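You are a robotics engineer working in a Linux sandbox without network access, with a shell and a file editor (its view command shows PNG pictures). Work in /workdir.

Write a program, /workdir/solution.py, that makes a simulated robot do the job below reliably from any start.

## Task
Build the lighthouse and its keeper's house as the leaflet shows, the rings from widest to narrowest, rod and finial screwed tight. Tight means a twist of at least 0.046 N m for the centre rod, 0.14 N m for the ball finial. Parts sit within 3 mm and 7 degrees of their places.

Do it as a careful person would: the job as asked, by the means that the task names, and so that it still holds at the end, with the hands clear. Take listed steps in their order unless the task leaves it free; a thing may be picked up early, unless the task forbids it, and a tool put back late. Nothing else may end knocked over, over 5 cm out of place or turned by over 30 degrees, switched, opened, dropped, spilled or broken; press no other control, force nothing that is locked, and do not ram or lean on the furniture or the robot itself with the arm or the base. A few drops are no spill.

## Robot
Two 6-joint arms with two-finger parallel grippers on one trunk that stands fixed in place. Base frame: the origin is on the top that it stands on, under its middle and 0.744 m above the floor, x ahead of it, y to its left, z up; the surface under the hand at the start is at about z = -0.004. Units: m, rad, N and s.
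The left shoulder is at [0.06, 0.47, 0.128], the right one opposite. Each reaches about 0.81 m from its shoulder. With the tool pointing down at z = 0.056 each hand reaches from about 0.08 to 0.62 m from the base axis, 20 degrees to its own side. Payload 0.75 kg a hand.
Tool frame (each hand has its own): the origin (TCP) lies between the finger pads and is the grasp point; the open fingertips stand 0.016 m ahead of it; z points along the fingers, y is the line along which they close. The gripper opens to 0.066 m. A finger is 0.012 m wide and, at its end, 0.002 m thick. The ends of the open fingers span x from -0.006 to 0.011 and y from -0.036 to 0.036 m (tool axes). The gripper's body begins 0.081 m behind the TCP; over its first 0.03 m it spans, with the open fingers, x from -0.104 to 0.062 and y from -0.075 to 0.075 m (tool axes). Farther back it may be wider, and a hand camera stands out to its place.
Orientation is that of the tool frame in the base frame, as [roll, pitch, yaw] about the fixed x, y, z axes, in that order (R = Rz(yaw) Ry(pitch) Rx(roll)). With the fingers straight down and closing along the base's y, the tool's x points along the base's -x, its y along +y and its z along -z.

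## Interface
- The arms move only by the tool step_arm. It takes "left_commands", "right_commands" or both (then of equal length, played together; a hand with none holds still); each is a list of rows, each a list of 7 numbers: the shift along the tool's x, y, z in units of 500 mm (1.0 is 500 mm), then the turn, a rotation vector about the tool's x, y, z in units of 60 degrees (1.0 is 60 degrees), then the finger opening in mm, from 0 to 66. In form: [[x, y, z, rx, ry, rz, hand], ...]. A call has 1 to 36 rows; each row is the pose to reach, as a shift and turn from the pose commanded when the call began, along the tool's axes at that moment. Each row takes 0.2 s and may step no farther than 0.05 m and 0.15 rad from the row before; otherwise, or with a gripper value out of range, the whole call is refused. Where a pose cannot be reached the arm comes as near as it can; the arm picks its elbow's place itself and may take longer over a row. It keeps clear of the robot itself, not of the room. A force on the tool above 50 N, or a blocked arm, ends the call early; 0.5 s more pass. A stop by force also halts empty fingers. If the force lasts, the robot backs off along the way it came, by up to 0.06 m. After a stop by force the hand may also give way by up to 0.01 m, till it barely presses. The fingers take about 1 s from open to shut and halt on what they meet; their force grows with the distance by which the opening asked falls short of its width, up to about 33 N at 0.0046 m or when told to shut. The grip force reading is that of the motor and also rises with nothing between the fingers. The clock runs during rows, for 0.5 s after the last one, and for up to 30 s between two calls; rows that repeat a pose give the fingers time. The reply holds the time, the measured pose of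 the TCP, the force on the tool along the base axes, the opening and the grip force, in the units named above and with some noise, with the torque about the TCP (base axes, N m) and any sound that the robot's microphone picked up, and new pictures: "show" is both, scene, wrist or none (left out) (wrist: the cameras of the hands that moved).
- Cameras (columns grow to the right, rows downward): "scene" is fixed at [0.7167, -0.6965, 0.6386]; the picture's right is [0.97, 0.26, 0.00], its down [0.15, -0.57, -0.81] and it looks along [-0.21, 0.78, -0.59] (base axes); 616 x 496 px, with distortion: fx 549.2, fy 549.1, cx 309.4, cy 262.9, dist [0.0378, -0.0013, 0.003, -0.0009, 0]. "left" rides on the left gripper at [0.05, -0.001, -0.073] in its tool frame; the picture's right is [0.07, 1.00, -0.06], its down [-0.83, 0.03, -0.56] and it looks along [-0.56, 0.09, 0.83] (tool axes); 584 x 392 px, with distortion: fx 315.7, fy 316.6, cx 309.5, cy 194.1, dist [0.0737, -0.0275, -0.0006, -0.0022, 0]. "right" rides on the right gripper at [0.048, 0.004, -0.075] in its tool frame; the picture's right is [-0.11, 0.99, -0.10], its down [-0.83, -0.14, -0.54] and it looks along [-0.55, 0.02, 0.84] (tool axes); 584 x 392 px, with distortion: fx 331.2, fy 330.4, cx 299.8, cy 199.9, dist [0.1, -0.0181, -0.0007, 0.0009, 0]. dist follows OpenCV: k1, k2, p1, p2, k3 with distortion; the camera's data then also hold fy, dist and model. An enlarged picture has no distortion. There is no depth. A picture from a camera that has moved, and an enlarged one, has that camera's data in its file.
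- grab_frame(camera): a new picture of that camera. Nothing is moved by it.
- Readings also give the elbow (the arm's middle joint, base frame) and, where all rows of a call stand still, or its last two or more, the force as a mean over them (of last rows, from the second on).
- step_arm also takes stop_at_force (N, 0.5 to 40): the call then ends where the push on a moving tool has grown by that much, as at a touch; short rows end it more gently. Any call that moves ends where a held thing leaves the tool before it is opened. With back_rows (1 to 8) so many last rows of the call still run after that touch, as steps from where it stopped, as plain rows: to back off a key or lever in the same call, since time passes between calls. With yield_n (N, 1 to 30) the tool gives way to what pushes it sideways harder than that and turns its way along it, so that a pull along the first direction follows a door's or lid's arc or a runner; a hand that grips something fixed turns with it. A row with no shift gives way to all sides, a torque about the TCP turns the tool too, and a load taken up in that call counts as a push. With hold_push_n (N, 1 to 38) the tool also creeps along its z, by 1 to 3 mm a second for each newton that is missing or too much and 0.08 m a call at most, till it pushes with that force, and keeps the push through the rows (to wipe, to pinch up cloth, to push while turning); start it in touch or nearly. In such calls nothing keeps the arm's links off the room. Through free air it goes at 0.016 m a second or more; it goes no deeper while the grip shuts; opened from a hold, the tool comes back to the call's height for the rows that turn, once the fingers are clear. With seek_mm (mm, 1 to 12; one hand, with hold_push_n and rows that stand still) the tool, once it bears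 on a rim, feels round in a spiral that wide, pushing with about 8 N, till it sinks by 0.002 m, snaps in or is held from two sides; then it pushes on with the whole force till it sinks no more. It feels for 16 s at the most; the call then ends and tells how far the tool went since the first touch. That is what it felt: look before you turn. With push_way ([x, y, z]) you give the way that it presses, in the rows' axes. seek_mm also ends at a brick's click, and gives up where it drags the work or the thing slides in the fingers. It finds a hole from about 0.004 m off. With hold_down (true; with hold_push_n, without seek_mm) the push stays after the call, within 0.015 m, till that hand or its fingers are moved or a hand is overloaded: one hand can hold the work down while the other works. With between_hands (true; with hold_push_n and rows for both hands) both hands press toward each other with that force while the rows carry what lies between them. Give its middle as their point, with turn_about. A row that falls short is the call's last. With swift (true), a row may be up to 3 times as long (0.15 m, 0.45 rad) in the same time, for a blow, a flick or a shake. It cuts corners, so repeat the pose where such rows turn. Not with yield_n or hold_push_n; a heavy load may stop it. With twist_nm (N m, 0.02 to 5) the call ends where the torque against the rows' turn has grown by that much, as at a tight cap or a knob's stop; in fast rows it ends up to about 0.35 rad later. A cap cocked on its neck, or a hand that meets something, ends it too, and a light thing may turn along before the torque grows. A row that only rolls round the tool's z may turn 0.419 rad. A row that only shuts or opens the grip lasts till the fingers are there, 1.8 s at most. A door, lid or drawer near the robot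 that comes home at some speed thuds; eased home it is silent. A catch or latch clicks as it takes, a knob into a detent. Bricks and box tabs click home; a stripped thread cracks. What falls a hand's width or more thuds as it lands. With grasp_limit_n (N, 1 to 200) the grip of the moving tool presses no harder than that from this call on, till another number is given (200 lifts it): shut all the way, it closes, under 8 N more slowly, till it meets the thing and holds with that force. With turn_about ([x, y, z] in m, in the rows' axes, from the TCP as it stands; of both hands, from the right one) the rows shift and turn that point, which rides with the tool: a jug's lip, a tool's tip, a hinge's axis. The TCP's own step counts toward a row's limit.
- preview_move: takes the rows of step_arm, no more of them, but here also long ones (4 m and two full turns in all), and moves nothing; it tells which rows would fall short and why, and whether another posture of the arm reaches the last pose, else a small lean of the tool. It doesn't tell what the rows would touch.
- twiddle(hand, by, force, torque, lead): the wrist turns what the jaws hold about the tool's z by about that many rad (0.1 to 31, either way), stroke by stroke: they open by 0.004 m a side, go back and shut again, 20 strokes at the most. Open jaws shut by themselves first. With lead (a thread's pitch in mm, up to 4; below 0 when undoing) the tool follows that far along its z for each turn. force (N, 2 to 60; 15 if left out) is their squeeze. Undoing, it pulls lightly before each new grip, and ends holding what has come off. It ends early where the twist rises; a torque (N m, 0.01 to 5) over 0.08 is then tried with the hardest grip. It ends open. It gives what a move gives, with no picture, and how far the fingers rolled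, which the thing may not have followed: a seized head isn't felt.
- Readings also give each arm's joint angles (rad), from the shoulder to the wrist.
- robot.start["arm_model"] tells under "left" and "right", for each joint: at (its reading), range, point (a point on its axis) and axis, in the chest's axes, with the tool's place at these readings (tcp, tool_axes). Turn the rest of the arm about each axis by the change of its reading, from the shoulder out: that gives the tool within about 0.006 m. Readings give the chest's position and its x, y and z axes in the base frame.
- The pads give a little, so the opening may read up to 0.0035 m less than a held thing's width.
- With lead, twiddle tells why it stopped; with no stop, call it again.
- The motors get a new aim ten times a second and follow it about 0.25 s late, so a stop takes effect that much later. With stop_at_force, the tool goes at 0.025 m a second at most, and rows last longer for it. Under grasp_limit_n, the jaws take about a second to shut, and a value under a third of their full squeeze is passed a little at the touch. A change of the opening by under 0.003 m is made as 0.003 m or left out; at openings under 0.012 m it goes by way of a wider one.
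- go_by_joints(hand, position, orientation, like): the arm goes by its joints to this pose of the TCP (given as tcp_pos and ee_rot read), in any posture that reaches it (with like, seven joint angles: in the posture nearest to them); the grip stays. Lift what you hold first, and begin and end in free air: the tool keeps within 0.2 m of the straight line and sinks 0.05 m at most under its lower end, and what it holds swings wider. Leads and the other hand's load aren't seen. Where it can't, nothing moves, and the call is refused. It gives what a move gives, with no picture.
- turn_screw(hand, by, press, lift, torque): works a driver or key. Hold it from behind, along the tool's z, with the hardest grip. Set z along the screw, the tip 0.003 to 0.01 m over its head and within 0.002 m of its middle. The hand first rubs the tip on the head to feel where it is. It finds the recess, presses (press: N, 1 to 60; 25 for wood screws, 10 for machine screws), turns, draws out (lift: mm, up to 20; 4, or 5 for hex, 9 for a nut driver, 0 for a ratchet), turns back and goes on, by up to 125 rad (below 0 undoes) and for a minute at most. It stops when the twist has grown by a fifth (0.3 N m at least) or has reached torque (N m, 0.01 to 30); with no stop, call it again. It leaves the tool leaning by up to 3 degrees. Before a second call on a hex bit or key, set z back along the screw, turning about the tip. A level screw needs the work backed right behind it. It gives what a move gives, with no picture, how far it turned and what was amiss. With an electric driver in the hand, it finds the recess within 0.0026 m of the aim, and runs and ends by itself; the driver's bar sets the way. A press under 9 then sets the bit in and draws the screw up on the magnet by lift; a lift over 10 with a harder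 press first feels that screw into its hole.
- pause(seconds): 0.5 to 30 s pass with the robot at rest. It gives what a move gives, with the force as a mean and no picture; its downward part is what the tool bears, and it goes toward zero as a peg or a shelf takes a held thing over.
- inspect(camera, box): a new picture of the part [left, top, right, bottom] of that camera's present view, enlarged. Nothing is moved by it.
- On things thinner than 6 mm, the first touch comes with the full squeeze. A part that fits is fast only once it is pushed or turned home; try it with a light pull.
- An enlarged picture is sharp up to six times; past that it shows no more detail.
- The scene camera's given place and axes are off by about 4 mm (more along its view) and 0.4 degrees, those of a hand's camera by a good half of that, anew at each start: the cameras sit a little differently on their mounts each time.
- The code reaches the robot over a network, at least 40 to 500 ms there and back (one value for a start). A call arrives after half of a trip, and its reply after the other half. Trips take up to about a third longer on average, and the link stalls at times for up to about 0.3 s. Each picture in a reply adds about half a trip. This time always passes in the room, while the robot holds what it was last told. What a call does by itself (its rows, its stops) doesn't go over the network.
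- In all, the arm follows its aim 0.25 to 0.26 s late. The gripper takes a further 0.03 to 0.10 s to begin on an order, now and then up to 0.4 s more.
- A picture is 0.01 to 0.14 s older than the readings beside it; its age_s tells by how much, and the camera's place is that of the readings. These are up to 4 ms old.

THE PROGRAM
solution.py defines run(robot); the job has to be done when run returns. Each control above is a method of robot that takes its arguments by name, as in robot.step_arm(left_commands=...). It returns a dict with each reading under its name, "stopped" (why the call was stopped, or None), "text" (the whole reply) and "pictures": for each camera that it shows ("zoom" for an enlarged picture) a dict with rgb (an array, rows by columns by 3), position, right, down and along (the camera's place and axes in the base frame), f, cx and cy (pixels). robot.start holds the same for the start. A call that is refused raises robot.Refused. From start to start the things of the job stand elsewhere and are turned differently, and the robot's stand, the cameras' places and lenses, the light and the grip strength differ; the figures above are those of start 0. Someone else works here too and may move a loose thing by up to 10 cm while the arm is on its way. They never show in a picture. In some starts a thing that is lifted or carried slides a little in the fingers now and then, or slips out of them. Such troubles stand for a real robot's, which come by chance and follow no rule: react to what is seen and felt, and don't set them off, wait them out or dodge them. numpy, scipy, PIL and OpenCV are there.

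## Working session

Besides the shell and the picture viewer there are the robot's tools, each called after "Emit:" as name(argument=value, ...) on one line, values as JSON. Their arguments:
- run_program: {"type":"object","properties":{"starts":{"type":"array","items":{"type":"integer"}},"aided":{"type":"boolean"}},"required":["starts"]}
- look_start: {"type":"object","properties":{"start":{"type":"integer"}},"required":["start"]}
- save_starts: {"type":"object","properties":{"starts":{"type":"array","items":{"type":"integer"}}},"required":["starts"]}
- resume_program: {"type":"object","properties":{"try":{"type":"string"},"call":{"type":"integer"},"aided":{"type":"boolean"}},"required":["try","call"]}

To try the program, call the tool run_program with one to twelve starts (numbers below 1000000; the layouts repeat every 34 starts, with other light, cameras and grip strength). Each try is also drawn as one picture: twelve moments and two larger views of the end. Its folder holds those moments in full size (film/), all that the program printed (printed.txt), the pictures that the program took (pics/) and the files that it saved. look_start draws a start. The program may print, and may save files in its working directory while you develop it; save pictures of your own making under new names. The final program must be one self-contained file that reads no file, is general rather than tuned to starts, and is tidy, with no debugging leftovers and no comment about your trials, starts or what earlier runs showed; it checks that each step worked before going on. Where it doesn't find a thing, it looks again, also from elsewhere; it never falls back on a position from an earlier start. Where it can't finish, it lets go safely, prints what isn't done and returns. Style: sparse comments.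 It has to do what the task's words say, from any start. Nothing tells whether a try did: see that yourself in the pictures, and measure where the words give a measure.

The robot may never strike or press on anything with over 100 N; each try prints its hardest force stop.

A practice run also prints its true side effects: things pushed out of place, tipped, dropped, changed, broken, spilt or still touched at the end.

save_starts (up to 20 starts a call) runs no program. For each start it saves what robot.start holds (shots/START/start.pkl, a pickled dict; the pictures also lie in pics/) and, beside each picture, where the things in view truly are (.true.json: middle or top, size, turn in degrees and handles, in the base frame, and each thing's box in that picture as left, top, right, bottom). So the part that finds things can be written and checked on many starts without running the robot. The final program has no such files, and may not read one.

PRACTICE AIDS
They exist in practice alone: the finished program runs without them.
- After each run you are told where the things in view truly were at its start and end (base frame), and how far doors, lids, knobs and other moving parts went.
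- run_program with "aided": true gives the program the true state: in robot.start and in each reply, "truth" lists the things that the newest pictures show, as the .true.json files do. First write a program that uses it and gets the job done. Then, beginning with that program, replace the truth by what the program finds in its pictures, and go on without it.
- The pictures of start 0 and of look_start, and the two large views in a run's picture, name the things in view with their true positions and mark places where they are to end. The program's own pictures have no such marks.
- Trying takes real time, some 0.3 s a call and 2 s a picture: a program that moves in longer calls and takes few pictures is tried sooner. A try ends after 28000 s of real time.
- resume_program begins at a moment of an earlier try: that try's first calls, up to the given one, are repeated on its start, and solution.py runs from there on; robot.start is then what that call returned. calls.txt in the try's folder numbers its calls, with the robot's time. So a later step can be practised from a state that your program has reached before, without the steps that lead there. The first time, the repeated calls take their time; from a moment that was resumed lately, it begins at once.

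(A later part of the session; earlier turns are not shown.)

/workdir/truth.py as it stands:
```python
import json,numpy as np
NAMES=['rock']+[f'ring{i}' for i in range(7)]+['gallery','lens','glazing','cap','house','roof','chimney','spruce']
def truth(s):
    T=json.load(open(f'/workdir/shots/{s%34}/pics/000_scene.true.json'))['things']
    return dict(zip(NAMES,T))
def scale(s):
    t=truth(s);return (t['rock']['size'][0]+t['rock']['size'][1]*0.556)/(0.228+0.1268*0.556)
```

View /workdir/v/a.png

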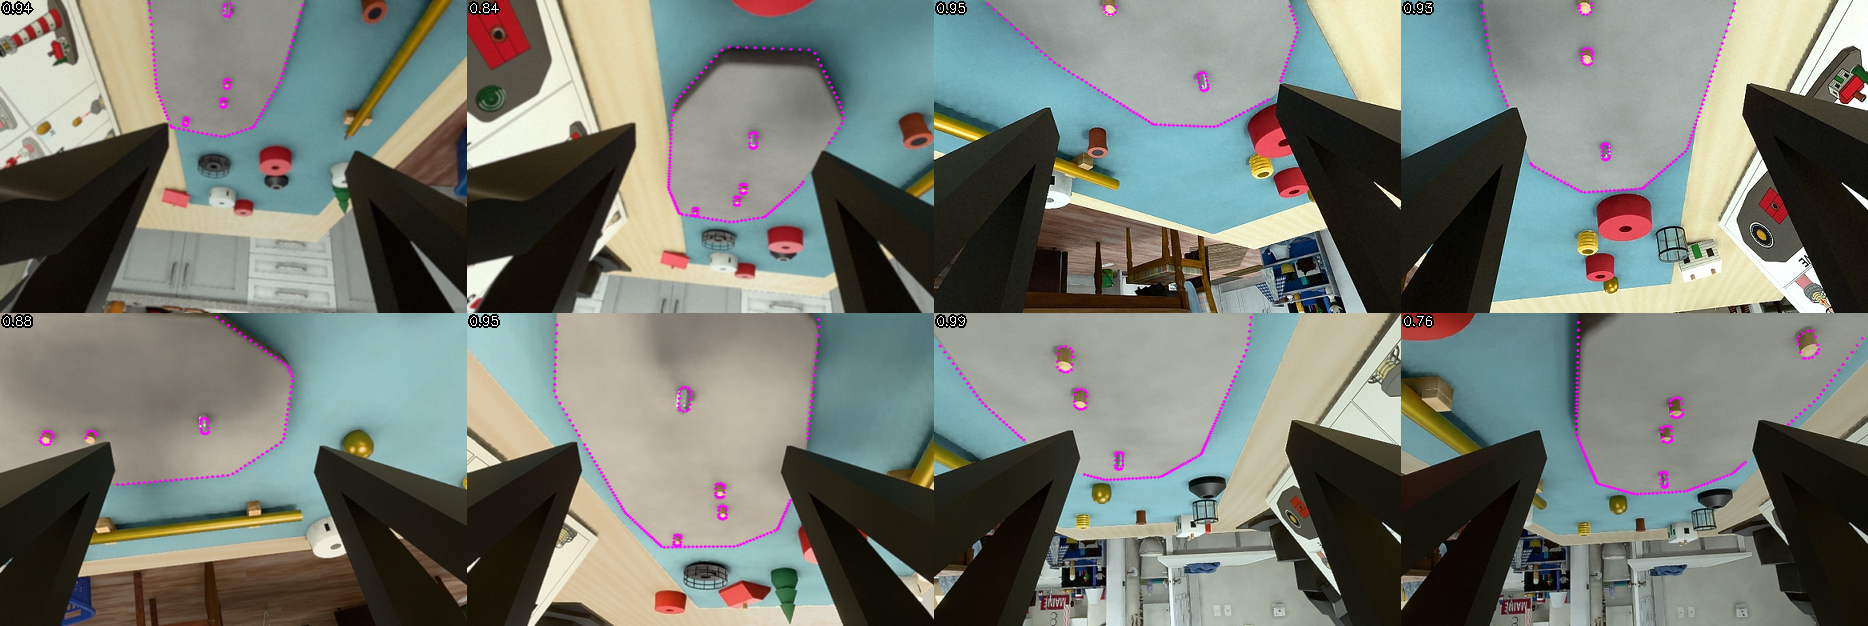

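```bash
cd /workdir; ls; wc -l src/*.py exp/*.py *.py
```

```text
cal_views.pkl
calib.py
dev.py
exp
kin.py
models.py
mont.py
obs_hand.pkl
obs_rock.pkl
obs_scene.pkl
par.json
pics
runs
shots
solution.py
src
start0
truth.py
v
  142 src/a_geom.py
  106 src/b_shape.py
  185 src/c_view.py
   23 exp/base0.py
   31 exp/base1.py
   44 calib.py
   34 dev.py
   30 kin.py
   59 models.py
   14 mont.py
  214 solution.py
    7 truth.py
  889 total
```

```bash
cd /workdir; cat src/a_geom.py src/b_shape.py
```

```text
import itertools

import cv2
import numpy as np
from scipy.spatial import ConvexHull
from scipy.spatial.transform import Rotation

MM = 0.001
DEG = np.pi / 180
EX, EY, EZ = np.eye(3)


def unit(v):
    v = np.asarray(v, float)
    return v / np.maximum(np.linalg.norm(v, axis=-1, keepdims=True), 1e-12)


def norm(v):
    return float(np.linalg.norm(v))


def wrap(a):
    return (a + np.pi) % (2 * np.pi) - np.pi


def rot(v):
    return cv2.Rodrigues(np.asarray(v, float))[0]


def rotvec(R):
    return Rotation.from_matrix(R).as_rotvec()


def rz(a):
    c, s = np.cos(a), np.sin(a)
    return np.array([[c, -s, 0], [s, c, 0], [0, 0, 1.0]])


def ry(a):
    c, s = np.cos(a), np.sin(a)
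    return np.array([[c, 0, s], [0, 1.0, 0], [-s, 0, c]])


def pose(p=(0, 0, 0), R=np.eye(3)):
    T = np.eye(4)
    T[:3, :3], T[:3, 3] = R, p
    return T


def inv(T):
    return pose(-T[:3, :3].T @ T[:3, 3], T[:3, :3].T)


def apply(T, P):
    return np.asarray(P) @ T[:3, :3].T + T[:3, 3]


def shifted(T, d):
    return pose(T[:3, 3] + d, T[:3, :3])


def nudged(T, d):
    """Shift by d[:3] and turn by d[3:] about the pose's own origin, in outer axes."""
    return pose(T[:3, 3] + d[:3], rot(d[3:6]) @ T[:3, :3])


def gap(A, B):
    """The nudge that takes A to B."""
    return np.r_[B[:3, 3] - A[:3, 3], rotvec(B[:3, :3] @ A[:3, :3].T)]


def swing(a, b):
    """The least rotation that takes direction a to direction b."""
    c = np.cross(a, b)
    if norm(c) < 1e-9:
        return np.eye(3) if a @ b > 0 else rot(unit(np.cross(a, [0.3, 0.5, 0.8])) * np.pi)
    return rot(unit(c) * np.arctan2(norm(c), a @ b))


def angle(a, b):
    return float(np.arctan2(norm(np.cross(a, b)), a @ b))


def yaw_of(T):
    return float(np.arctan2(T[1, 0], T[0, 0]))


def hand_axes(heading, lean):
    """Fingers down, then leant so that they point towards the heading."""
    return rz(heading) @ ry(np.pi - lean)


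class Chain:
    """Kinematics of one arm: waist, shoulder, elbow and a ball wrist."""

    def __init__(self, model, chest):
        use = [0, 1, 3, 4, 5, 6]
        at, points = np.array(model['at'])[use], np.array(model['point'])[use] + chest
        side = np.sign(model['axis'][0][2])
        self.sign = np.array([side, 1, 1, side, 1, side])
        self.low, self.high = np.array(model['range'])[use].T
        self.shoulder = points[1]
        upper = points[2] - points[1]
        self.upper, self.fore = norm(upper), norm(points[4] - points[2])
        self.hand = norm(np.array(model['tcp']) + chest - points[4])
        out = upper[:2] @ [np.cos(side * at[0]), np.sin(side * at[0])]
        self.crank = np.arctan2(out, upper[2]) - at[1]

    def frames(self, q):
        a = q * self.sign
        R0 = rz(a[0])
        elbow = self.shoulder + R0 @ ry(a[1] + self.crank)[:, 2] * self.upper
        R2 = R0 @ ry(a[1] + a[2])
        wrist = elbow + R2[:, 2] * self.fore
        R3 = R2 @ rz(a[3])
        R = R3 @ ry(a[4]) @ rz(a[5])
        points = np.array([self.shoulder, self.shoulder, elbow, wrist, wrist, wrist])
        axes = np.array([EZ, R0[:, 1], R0[:, 1], R2[:, 2], R3[:, 1], R[:, 2]]) * self.sign[:, None]
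        return pose(wrist + R[:, 2] * self.hand, R), points, axes

    def fk(self, q):
        return self.frames(q)[0]

    def jacobian(self, q):
        T, points, axes = self.frames(q)
        return np.vstack([np.cross(axes, T[:3, 3] - points).T, axes.T])

    def ik(self, T, margin=0.0, slack=0.0):
        """Joint angles with the elbow up and the wrist bent down, or None."""
        w = T[:3, 3] - T[:3, 2] * self.hand - self.shoulder
        d, r = norm(w), np.hypot(w[0], w[1])
        if d > self.upper + self.fore - slack or d < 0.1:
            return None
        bend = np.arccos((d * d - self.upper ** 2 - self.fore ** 2) / (2 * self.upper * self.fore))
        lift = np.arctan2(r, w[2]) - np.arctan2(self.fore * np.sin(bend), self.upper + self.fore * np.cos(bend))
        waist = np.arctan2(w[1], w[0])
        W = (rz(waist) @ ry(lift + bend)).T @ T[:3, :3]
        q = self.sign * [waist, lift - self.crank, bend + self.crank, np.arctan2(W[1, 2], W[0, 2]),
                         np.arccos(np.clip(W[2, 2], -1, 1)), np.arctan2(W[2, 1], -W[2, 0])]
        if margin is not None and ((q < self.low + margin).any() or (q > self.high - margin).any()):
            return None
        return q


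class Shape:
    """The edges and convex blocks of a part, in mm of the kit's drawing, origin under its middle."""

    def __init__(self):
        self.rims, self.flanks, self.wires, self.lines, self.blocks = [], [], [], [], []
        self.corners = np.zeros((0, 3))

    def block(self, points):
        hull = ConvexHull(points)
        self.blocks.append(np.unique(hull.equations.round(5), axis=0))
        self.corners = np.vstack([self.corners, points[hull.vertices]])

    def turned(self, profile, at=(0, 0), smooth=False, solid=True):
        """A convex turned piece from (radius, height) pairs, bottom first."""
        p = np.array(profile, float)
        step = np.diff(np.vstack([[0, p[0, 1]], p, [0, p[-1, 1]]]), axis=0)
        normal = unit(np.c_[step[:, 1], -step[:, 0]])
        self.rims += [(*at, *p[k], *normal[k], *normal[k + 1], smooth) for k in range(len(p))]
        self.flanks += [(*at, *p[k], *p[k + 1]) for k in range(len(p) - 1)]
        a = np.arange(16) * np.pi / 8
        points = np.vstack([np.c_[at[0] + r * np.cos(a), at[1] + r * np.sin(a), np.full(16, z)] for r, z in p])
        if solid:
            self.block(points)
        else:
            self.corners = np.vstack([self.corners, points])
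        return self

    def circle(self, radius, z, facing):
        """A circle on a face that looks up (1) or down (-1), or seen from all sides (0)."""
        self.rims.append((0, 0, radius, z, 0, facing or 1, 0, facing or -1, False))
        return self

    def wire(self, radius, z, half):
        self.wires.append((radius, z, half))
        return self

    def bore(self, radius, top):
        return self.circle(radius, top, 1).circle(radius, 0, -1)

    def faceted(self, points, smooth=False):
        points = np.array(points, float)
        hull = ConvexHull(points)
        for k, corners in enumerate(hull.simplices):
            for m, other in enumerate(hull.neighbors[k]):
                a, b = hull.equations[k, :3], hull.equations[other, :3]
                if other > k and a @ b < 0.99:
                    self.lines.append((*points[np.delete(corners, m)], a, b, smooth))
        self.block(points)
        return self

    def patch(self, points, normal):
        points = np.array(points, float)
        self.lines += [(a, b, normal, normal, False) for a, b in zip(points, np.roll(points, 1, 0))]
        return self

    def edges(self, eye, spacing):
        """Points and tangents of the edges that face the eye, and whether each is an outline."""
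        out = []
        for x, y, r, z, ar, az, br, bz, smooth in self.rims:
            n = int(np.clip(2 * np.pi * r / spacing, 10, 90))
            a = (np.arange(n) + 0.5) * 2 * np.pi / n
            radial = np.c_[np.cos(a), np.sin(a), np.zeros(n)]
            P = radial * r + (x, y, z)
            sight = unit(eye - P)
            across = (sight * radial).sum(1)
            first, second = across * ar + sight[:, 2] * az > 0, across * br + sight[:, 2] * bz > 0
            keep = (first ^ second) if smooth else (first | second)
            out.append((P[keep], np.cross(EZ, radial[keep]), (first ^ second)[keep]))
        for r, z, half in self.wires:
            n = int(np.clip(np.pi * r / spacing, 10, 60))
            a = (np.arange(n) + 0.5) * 2 * np.pi / n
            P, t = np.c_[r * np.cos(a), r * np.sin(a), np.full(n, z)], np.c_[-np.sin(a), np.cos(a), np.zeros(n)]
            out += [(P + side * unit(np.cross(t, eye - P)), t, np.zeros(n, bool)) for side in (half, -half)]
        for x, y, r0, z0, r1, z1 in self.flanks:
            e = eye - (x, y, z0)
            c = (r0 + (r1 - r0) / (z1 - z0) * e[2]) / max(np.hypot(e[0], e[1]), 1e-6)
            if abs(c) < 1:
                for a in np.arctan2(e[1], e[0]) + np.arccos(c) * np.array([1, -1]):
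                    radial = np.array([np.cos(a), np.sin(a), 0])
                    out.append(along(radial * r0 + (x, y, z0), radial * r1 + (x, y, z1), spacing, True))
        for A, B, a, b, smooth in self.lines:
            first, second = (eye - A) @ a > 0, (eye - A) @ b > 0
            if first != second or (first and not smooth):
                out.append(along(A, B, spacing, first != second))
        return [np.concatenate(part) for part in zip(*out)]

    def hides(self, eye, P, grow):
        """Which of the points lie behind this shape, seen from the eye."""
        hidden = np.zeros(len(P), bool)
        for planes in self.blocks:
            start = planes[:, :3] @ eye + planes[:, 3] - grow
            rate = (P - eye) @ planes[:, :3].T
            t = -start / np.where(np.abs(rate) < 1e-9, 1e-9, rate)
            hidden |= np.where(rate < 0, t, 0).max(1).clip(0) < np.where(rate >= 0, t, 1).min(1).clip(None, 1)
        return hidden


def along(A, B, spacing, outline):
    n = int(np.clip(round(norm(B - A) / spacing), 1, 80))
    return A + np.outer((np.arange(n) + 0.5) / n, B - A), np.tile(unit(B - A), (n, 1)), np.full(n, outline)


def box(x, y, z):
    return list(itertools.product(x, y, z))
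```

```bash
cd /workdir; cat src/c_view.py models.py dev.py; cat par.json
```

```text
class Thing:
    """A shape at a pose; scale is metres per drawing mm."""

    def __init__(self, name, shape, T, scale):
        self.name, self.shape, self.T, self.scale = name, shape, T, scale

    def at(self, T):
        return Thing(self.name, self.shape, T, self.scale)

    def local(self, P):
        return apply(inv(self.T), P) / self.scale

    def point(self, P):
        return apply(self.T, np.asarray(P, float) * self.scale)

    def hides(self, eye, P, grow):
        return self.shape.hides(self.local(eye), self.local(P), grow)


class View:
    """An undistorted picture with its camera's pose."""

    def __init__(self, picture, T=None):
        self.T = camera_pose(picture) if T is None else T
        self.f, self.centre = picture['f'], np.array([picture['cx'], picture['cy']])
        self.rgb = np.asarray(picture['rgb'], np.uint8)
        self.size = np.array(self.rgb.shape[1::-1])
        self.screens = []
        self.fields = {}

    def project(self, P):
        X = apply(inv(self.T), P)
        return X[..., :2] / np.maximum(X[..., 2:], 1e-3) * self.f + self.centre

    def ray(self, uv):
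        d = (np.asarray(uv, float) - self.centre) / self.f
        return np.concatenate([d, np.ones(d.shape[:-1] + (1,))], -1) @ self.T[:3, :3].T

    def on_level(self, uv, z):
        d = self.ray(uv)
        return self.T[:3, 3] + d * (z - self.T[2, 3]) / np.minimum(d[..., 2:], -1e-3)

    def inside(self, uv, border=0):
        return ((uv >= border) & (uv <= self.size - 1 - border)).all(-1)

    def pixels(self, uv):
        flat = np.asarray(uv, np.float32).reshape(len(uv), -1, 2)
        got = cv2.remap(self.rgb, flat[..., 0] - PIXEL_MIDDLE, flat[..., 1] - PIXEL_MIDDLE, cv2.INTER_LINEAR,
                        borderMode=cv2.BORDER_REPLICATE)
        return got.reshape(np.shape(uv)[:-1] + (3,)).astype(np.float32)

    def outline(self, thing, others=(), spacing=7.0):
        """The visible edge points of a thing (its own axes), their pixels and normals."""
        eye = self.T[:3, 3]
        depth = max(norm(thing.T[:3, 3] - eye), 0.06)
        P, t, rim = thing.shape.edges(thing.local(eye), spacing * depth / self.f / thing.scale)
        X = thing.point(P)
        uv = self.project(X)
        d = self.project(thing.point(P + 0.05 * t)) - uv
        keep = self.inside(uv, 4) & (np.linalg.norm(d, axis=1) > 0.01 * thing.scale * self.f / depth)
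        keep &= (X - eye) @ self.T[:3, 2] > 0.02
        keep[keep] = ~thing.hides(eye, X[keep], -0.25)
        for other in others:
            if other is not thing and other.name != thing.name and keep.any():
                keep[keep] = ~other.hides(eye, X[keep] + unit(eye - X[keep]) * 3 * MM, 0.7)
        for screen in self.screens:
            keep[keep] = ~screen.hides(np.zeros(3), apply(inv(self.T), X[keep]), 0.0)
        return P[keep], uv[keep], unit(d[keep])[:, ::-1] * (1, -1), rim[keep]

    def edge_hits(self, uv, normal, reach):
        """For each point the offsets of the best colour edges along its normal, and their worth."""
        steps = np.arange(-reach - 3, reach + 4)
        side = normal[:, ::-1] * (1, -1)
        line = uv[:, None] + steps[None, :, None] * normal[:, None]
        profile = sum(self.pixels(line + k * side[:, None]) for k in (-2, -1, 0, 1, 2)) / 5
        profile = np.sqrt(profile + 12) * 22
        slope = (2 * (profile[:, 3:-1] - profile[:, 1:-3]) + profile[:, 4:] - profile[:, :-4]) / 8
        g = np.linalg.norm(slope, axis=2)
        a, b, c = g[:, :-2], g[:, 1:-1], g[:, 2:]
        peak = np.where((b > a) & (b >= c) & self.inside(line[:, 3:-3], 2), b, 0)
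        offset = steps[3:-3] + 0.5 * (a - c) / np.minimum(a - 2 * b + c, -1e-6)
        best = np.argsort(-peak, axis=1)[:, :5]
        strength = np.take_along_axis(peak, best, 1)
        worth = strength ** 3 / (strength ** 3 + 7.0 ** 3) * np.sqrt(strength / (strength[:, :1] + 1e-6))
        return np.take_along_axis(offset, best, 1).clip(-reach - 1, reach + 1), worth

    def field(self, shrink):
        """Edge direction (as a doubled angle) and sureness at each pixel of the shrunken picture."""
        if shrink not in self.fields:
            small = cv2.resize(self.rgb, None, fx=1 / shrink, fy=1 / shrink, interpolation=cv2.INTER_AREA)
            small = cv2.GaussianBlur(np.sqrt(small.astype(np.float32) + 12) * 22, (0, 0), 0.6)
            gx, gy = (cv2.Sobel(small, cv2.CV_32F, k, 1 - k, scale=1 / 8) for k in (1, 0))
            xx, xy, yy = (gx * gx).sum(2), (gx * gy).sum(2), (gy * gy).sum(2)
            self.fields[shrink] = cv2.GaussianBlur(np.dstack([xx - yy, 2 * xy]) / (xx + yy + 50)[..., None],
                                                   (0, 0), 0.7)
        return self.fields[shrink]

    def match(self, uv, normal, reach, shrink):
        """How well an outline fits at each shift within reach, as a map with no shift in its middle."""
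        field, n = self.field(shrink), int(np.ceil(reach / shrink))
        cell = np.floor((uv + 0.5 - PIXEL_MIDDLE) / shrink).astype(int)
        low, high = cell.min(0), cell.max(0)
        pattern = np.zeros((*(high - low + 1)[::-1], 2), np.float32)
        doubled = np.c_[normal[:, 0] ** 2 - normal[:, 1] ** 2, 2 * normal[:, 0] * normal[:, 1]]
        np.add.at(pattern, tuple((cell - low).T[::-1]), doubled / len(uv))
        shift = np.float32([[1, 0, n - low[0]], [0, 1, n - low[1]]])
        window = cv2.warpAffine(field, shift, tuple(int(v) for v in high - low + 1 + 2 * n), flags=cv2.INTER_NEAREST)
        return cv2.matchTemplate(window, pattern, cv2.TM_CCORR)

    def best_shift(self, uv, normal, reach):
        shrink = 2 if reach < 40 else 3
        score = self.match(uv, normal, reach, shrink)
        n = len(score) // 2
        grid = np.arange(-n, n + 1) / n
        score = score * (1 - 0.15 * (grid[:, None] ** 2 + grid ** 2))
        return (np.array(np.unravel_index(score.argmax(), score.shape))[::-1] - n) * shrink


PIXEL_MIDDLE = 0.5


def camera_pose(picture):
    axes = np.column_stack([picture['right'], picture['down'], picture['along']])
    return pose(picture['position'], Rotation.from_matrix(axes).as_matrix())


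def spread(shift, turn):
    """The information matrix of a pose known to so many mm and degrees."""
    return np.diag(1 / np.r_[np.ones(3) * shift * MM, np.ones(3) * turn * DEG] ** 2)


def fit(pairs, free, others=(), reaches=(12, 5), priors=None):
    """Move the free views and things till the things' edges lie on the pictures' edges.

    free maps each to the information matrix of its prior pose. Gives the share of edge points
    that were met and their number for each (view, thing) pair, and the poses' covariance."""
    nodes = list(free)
    priors = priors or {node: node.T for node in nodes}
    size = 6 * len(nodes)
    for reach in reaches:
        tracks = []
        for view, thing in pairs:
            P, uv, normal, _ = view.outline(thing, others)
            hits = view.edge_hits(uv, normal, reach) if len(P) else (np.zeros((0, 1)),) * 2
            tracks.append((P, uv, normal, *hits))
        for blur in np.geomspace(reach / 2, max(reach / 6, 0.9), 5):
            H, b, shares = np.zeros((size, size)), np.zeros(size), []
            for k, node in enumerate(nodes):
                H[6 * k:6 * k + 6, 6 * k:6 * k + 6] = free[node]
                b[6 * k:6 * k + 6] = free[node] @ gap(node.T, priors[node])
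            for (view, thing), (P, uv, normal, offset, worth) in zip(pairs, tracks):
                X = thing.point(P)
                now = view.project(X)
                miss = offset - ((now - uv) * normal).sum(1)[:, None]
                like = worth * np.exp(-0.5 * (miss / blur) ** 2)
                total = like.sum(1)
                pixel = (X - view.T[:3, 3]) @ view.T[:3, 2] / view.f
                weight = total / (total + 0.15) / (1 + blur ** 2 + (0.2 * MM / pixel) ** 2) * min(1, 60 / (len(P) + 1))
                slope = np.c_[normal, -(normal * (now - view.centre)).sum(1) / view.f] / pixel[:, None]
                slope = slope @ view.T[:3, :3].T
                J = np.zeros((len(P), size))
                for node, sign in ((thing, 1), (view, -1)):
                    if node in free:
                        k = 6 * nodes.index(node)
                        J[:, k:k + 6] = sign * np.c_[slope, np.cross(X - node.T[:3, 3], slope)]
                H += J.T @ (J * weight[:, None])
                b += J.T @ (weight * (like * miss).sum(1) / (total + 1e-9))
                near = worth * (np.abs(miss) < 1.2 + 0.15 * MM / pixel[:, None])
                shares.append((float(np.minimum(1, 1.5 * near.max(1)).mean()) if len(P) else 0.0, len(P)))
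            for node, d in zip(nodes, np.linalg.solve(H, b).reshape(-1, 6)):
                node.T = nudged(node.T, d)
    return shares, np.linalg.inv(H)


def slide_onto(view, things, reach, others=()):
    """The turn about the eye that best lays the things' outlines on the picture."""
    seen = [view.outline(thing, others, 5.0) for thing in things]
    uv, normal = np.vstack([s[1] for s in seen]), np.vstack([s[2] for s in seen])
    if len(uv) < 8:
        return np.eye(4)
    middle = uv.mean(0)
    R = swing(unit(view.ray(middle)), unit(view.ray(middle + view.best_shift(uv, normal, reach))))
    return pose(view.T[:3, 3] - R @ view.T[:3, 3], R)
from dev import *
PAR=dict(
 ring=dict(rb=29,rt=27.4,h=24,hole=6.7),
 gallery=dict(r=28,floor=4,rr=26.5,top=17,mid=11.5,w=0.6,boss=13,bh=8,hole=6.7),
 lens=dict(r=11.1,r0=9.6,z0=1.9,z1=19.1,h=21,hole=6.7),
 glazing=dict(r=17.4,z0=0.01,za=2,zb=28,z1=30),
 cap=dict(r=22,z=6,rt=10.5,h=18,hole=6.7),
 finial=dict(r0=7.5,r1=10,r2=11,r3=11,r4=9.5,r5=6.5,r6=2.5,z1=3.5,z2=8,z3=17,z4=22,z5=25.5,h=27),
 chimney=dict(r=7,z=17.5,rt=8.2,h=21,hole=4.8),
 spruce=dict(r0=16,r1=16,z1=8,r2=10,z2=24,r3=12.5,r4=6.5,z4=40,r5=8.5,r6=0.6,h=60),
 house=dict(x=26,y=20.6,h=32,px=14,pr=3,ph=8,wy=5.5,w0=13,w1=23,dx=5,dz=22,f0=11,f1=20),
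 roof=dict(x=28,y=25,z=6,yt=7,h=21,pr=3,ph=8),
 fingers=dict(zt=16,xa=6,xb=-6,t0=2,zm=-45,xc=24,xd=-24,y1=4,t1=19,y0=0.0),
 rod=dict(r=6,l=217,c=1.5,sr=2.9,sl=12),
 rock=dict(h=18,b=1.5,bi=1.5,b0=0.5,tx=-86,ty=28,ax=-43,bx=-15,hy=-14,sx=59,sy=-2,pr=3,ph=8,sr=2.9,sl=12,
   **{f'{a}{i}':v/0.9625 for i,p in enumerate([(-103.5,46.2),(-109,-21.1),(-81.7,-52.5),(-6.8,-63),(80.3,-57.4),(116.9,-19.6),(110.9,29.7),(62.9,58.7),(-43.9,60.5)]) for a,v in zip('xy',p)}),
)
if os.path.exists('/workdir/par.json'):
    for k,v in json.load(open('/workdir/par.json')).items(): PAR[k].update({a:b for a,b in v.items() if a in PAR[k]})
class O:
    def __init__(s,d): s.__dict__.update(d)
def peg(S,at,z,r,h): return S.turned([(r,z),(r,z+h-0.9),(r-0.9,z+h)],at,True)
def make(name,d=None):
    kind=name.rstrip('0123456789');p=O(d or PAR[kind]);S=Shape()
    if kind=='ring':
        i=int(name[4]);return S.turned([(p.rb-1.6*i,0),(p.rt-1.6*i,p.h)]).bore(p.hole,p.h)
    if kind=='gallery':
        return S.turned([(p.r,0),(p.r,p.floor)]).turned([(p.boss,p.floor),(p.boss,p.bh)]).bore(p.hole,p.bh).wire(p.rr,p.top,p.w).wire(p.rr,p.mid,p.w)
    if kind=='lens': return S.turned([(p.r0,0),(p.r,p.z0),(p.r,p.z1),(p.r0,p.h)],smooth=True).bore(p.hole,p.h)
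    if kind=='glazing': return S.turned([(p.r,p.z0),(p.r,p.z1)],solid=False).circle(p.r,p.za,0).circle(p.r,p.zb,0).circle(p.r,p.z0,0)
    if kind=='cap': return S.turned([(p.r,0),(p.r,p.z),(p.rt,p.h)]).bore(p.hole,p.h)
    if kind=='finial': return S.turned([(p.r0,0),(p.r1,p.z1),(p.r2,p.z2),(p.r3,p.z3),(p.r4,p.z4),(p.r5,p.z5),(p.r6,p.h)],smooth=True)
    if kind=='chimney': return S.turned([(p.r,0),(p.r,p.z)]).turned([(p.rt,p.z),(p.rt,p.h)]).circle(p.hole,p.h,1)
    if kind=='spruce': return S.turned([(p.r0,0),(p.r1,p.z1),(p.r2,p.z2)],smooth=True).turned([(p.r3,p.z2),(p.r4,p.z4)]).turned([(p.r5,p.z4),(p.r6,p.h)])
    if kind=='house':
        S.faceted(box((-p.x,p.x),(-p.y,p.y),(0,p.h)))
        for sg in (1,-1):
            S.patch([(sg*p.x,-p.wy,p.w0),(sg*p.x,p.wy,p.w0),(sg*p.x,p.wy,p.w1),(sg*p.x,-p.wy,p.w1)],sg*EX)
            S.patch([(sg*p.f0,-p.y,p.w0),(sg*p.f1,-p.y,p.w0),(sg*p.f1,-p.y,p.w1),(sg*p.f0,-p.y,p.w1)],-EY)
        S.patch([(-p.dx,-p.y,0.01),(p.dx,-p.y,0.01),(p.dx,-p.y,p.dz),(-p.dx,-p.y,p.dz)],-EY)
        for x in (-p.px,p.px): peg(S,(x,0),p.h,p.pr,p.ph)
        return S
    if kind=='roof':
        S.faceted(box((-p.x,p.x),(-p.y,p.y),(0,p.z))+box((-p.x,p.x),(-p.yt,p.yt),(p.h,)))
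        return peg(S,(0,0),p.h,p.pr,p.ph)
    if kind=='fingers':
        w=float(name[7:])/20
        for sg in (1,-1):
            S.faceted(box((p.xa,p.xb),(sg*(w+p.y0),sg*(w+p.y0+p.t0)),(p.zt,))+box((p.xc,p.xd),(sg*(w+p.y1),sg*(w+p.t1)),(p.zm,)))
        S.lines=[l for l in S.lines if max(l[0][2],l[1][2])>0]
        return S
    if kind=='rod':
        S.turned([(p.r,0),(p.r,p.l-p.c),(p.r-p.c,p.l)],smooth=True);return peg(S,(0,0),p.l,p.sr,p.sl)
    if kind=='rock':
        V=np.array([(p.__dict__[f'x{i}'],p.__dict__[f'y{i}']) for i in range(9)])
        e=unit(np.roll(V,-1,0)-V);n=np.c_[e[:,1],-e[:,0]];m=(n+np.roll(n,1,0))/(1+(n*np.roll(n,1,0)).sum(1))[:,None]
        S.faceted([(*v,z) for v in V for z in (p.b0,p.h-p.b)]+[(*v,p.h) for v in V-m*p.bi],smooth=True)
        for at in ((p.tx,p.ty),(p.ax,p.hy),(p.bx,p.hy)): peg(S,at,p.h,p.pr,p.ph)
        return peg(S,(p.sx,p.sy),p.h,p.sr,p.sl)
import glob,json,pickle,sys,os,time
for _f in sorted(glob.glob('/workdir/src/[a-z]_*.py')): exec(compile(open(_f).read(),_f,'exec'))
from truth import truth,NAMES,scale as _scale
from PIL import Image
np.set_printoptions(precision=2,suppress=True,linewidth=200)
def kscale(s): return _scale(s)*0.9625*MM
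def load(f):
    p=json.load(open(f[:-4]+'.json'));p['rgb']=np.array(Image.open(f).convert('RGB'));return p
def draw(view,things,k=1,others=(),crop=False,text='',spacing=7.0):
    im=cv2.resize(view.rgb,None,fx=k,fy=k,interpolation=cv2.INTER_CUBIC);U=[]
    for t in things:
        P,uv,n,rim=view.outline(t,others,spacing);U.append(uv)
        for p,r in zip(uv,rim): cv2.circle(im,(int((p[0]*k-0.5)*16),int((p[1]*k-0.5)*16)),14,(255,0,255) if r else (0,255,0),-1,cv2.LINE_AA,4)
    U=np.vstack(U) if U else []
    if crop and len(U):
        c=(U.min(0)+U.max(0))/2*k;w=(U.max(0)-U.min(0)).max()*k/2+10*k
        M=np.float32([[crop/2/w,0,(w-c[0])*crop/2/w],[0,crop/2/w,(w-c[1])*crop/2/w]])
        im=cv2.warpAffine(view.rgb,np.float32([[M[0,0]*k,0,M[0,2]+M[0,0]*k/2-0.5],[0,M[0,0]*k,M[1,2]+M[0,0]*k/2-0.5]]),(crop,crop),flags=cv2.INTER_CUBIC)
        for t in things:
            P,uv,n,rim=view.outline(t,others,spacing)
            for p,r in zip(uv*k@M[:,:2].T+M[:,2]-0.5,rim): cv2.circle(im,(int(p[0]*16),int(p[1]*16)),16,(255,0,255) if r else (0,255,0),-1,cv2.LINE_AA,4)
    cv2.putText(im,text,(2,12),0,0.42,(0,0,0),3);cv2.putText(im,text,(2,12),0,0.42,(255,255,255),1)
    return im
def sheet(ims,out,cols):
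    w=max(i.shape[1] for i in ims);h=max(i.shape[0] for i in ims)
    W=np.zeros((h*((len(ims)+cols-1)//cols),w*min(cols,len(ims)),3),np.uint8)
    for k,i in enumerate(ims): W[(k//cols)*h:(k//cols)*h+i.shape[0],(k%cols)*w:(k%cols)*w+i.shape[1]]=i
    Image.fromarray(W).save(out)
def logpics(run):
    L=pickle.load(open(run+'/log.pkl','rb'));files=sorted(glob.glob(run+'/pics/*zoom.png'));k=0
    for e in L:
        if 'zoom' in e['r']['pictures']: e['file']=files[k];k+=1
    return L
def meas(r,h): return pose(r[h+'_tcp_pos'],Rotation.from_euler('xyz',r[h+'_ee_rot']).as_matrix())
{"ring": {"rb": 29, "rt": 27.43145225110083, "h": 23.346732177171535, "hole": 6.457605198557036}, "gallery": {"r": 28, "floor": 5.222629936447894, "rr": 26.603550087999825, "top": 17.337402907113123, "mid": 11.754163454490234, "w": 0.6, "boss": 12.918595199474698, "bh": 9.664699773264935, "hole": 6.465734143647352}, "lens": {"r": 11.358363279887719, "r0": 9.837959617996482, "z0": 2.6517511106700407, "z1": 18.80034417912376, "h": 21, "hole": 6.419790877730688}, "glazing": {"r": 17.635845428276333, "z0": 0.01, "za": 2.7466344554290414, "zb": 30.012911836776837, "z1": 30}, "cap": {"r": 22, "z": 7.86461933001256, "rt": 10.482227204022145, "h": 18, "hole": 6.493393684044543}, "finial": {"r0": 6.676447531596504, "r1": 9.986031538473538, "r2": 11.100965074291476, "r3": 11.113736948125544, "r4": 9.445667660672177, "r5": 5.683182226089154, "r6": 2.5, "z1": 4.3001138749578125, "z2": 8.821927043518675, "z3": 17.18308011963256, "z4": 21.5906335700548, "z5": 24.55120801922499, "h": 27.0}, "chimney": {"r": 7.3660799012600915, "z": 16.872780190221693, "rt": 8.418002411236698, "h": 21, "hole": 4.875726619086627}, "spruce": {"r0": 15.448568980290236, "r1": 15.922240633273603, "z1": 10.4383394634282, "r2": 10.346062835079726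, "z2": 23.766576588117108, "r3": 12.90943338949614, "r4": 6.101096526380766, "z4": 39.75333151595075, "r5": 8.933222143393136, "r6": 0.5942344521086684, "h": 60}, "house": {"x": 26, "y": 21.011109727157834, "h": 31.387248784294535, "px": 14.00359029292943, "pr": 2.838204094734446, "ph": 7.9698813879391155, "wy": 4.952001803870422, "w0": 11.47326794739972, "w1": 22.492328568782042, "dx": 5.102449194943675, "dz": 20.684398260592403, "f0": 11.950241260119327, "f1": 20.089879247992553}, "roof": {"x": 28, "y": 25.001437451604435, "z": 4.875446684361081, "yt": 8.000985928021391, "h": 20.970831311734305, "pr": 2.99270233894078, "ph": 7.700255530864611}, "fingers": {"zt": 16, "xa": 6.3371163423407495, "xb": -3.4764961948936515, "t0": 1.8844570603409225, "zm": -45, "xc": 18.24878466091053, "xd": -26.065416907595765, "y1": 6.275069929718598, "t1": 28.60000000000001, "y0": 0.0}, "rod": {"r": 5.785035672944564, "l": 217.12976781388144, "c": 1.733569549162796, "sr": 2.615933759545863, "sl": 11.19453825712212}, "rock": {"h": 17.5, "b": 1.5, "bi": 1.5, "b0": 0.5, "tx": -85.53368341457947, "ty": 28.424766300591642, "ax": -44.38445905509745, "bx": -16.700851552975248, "hy": -12.479729846204302, "sx": 59.594121949325725, "sy": -1.6743654428873662, "pr": 2.7960545063232014, "ph": 8.219674233127368, "sr": 2.5440518810858683, "sl": 11.59205766774349, "x0": -107.02521322261917, "y0": 47.64790681140886, "x1": -112.96544350953471, "y1": -21.172290891233654, "x2": -84.57455512196037, "y2": -55.992074811666356, "x3": -7.10242399807738, "y3": -65.75566717261862, "x4": 83.6652405860094, "y4": -57.98405966016223, "x5": 121.44713034938239, "y5": -21.165044620854385, "x6": 115.93033405320257, "y6": 31.273107350854524, "x7": 64.89842041732446, "y7": 60.368104804179325, "x8": -44.86827104493456, "y8":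 61.72321879617352}}
```

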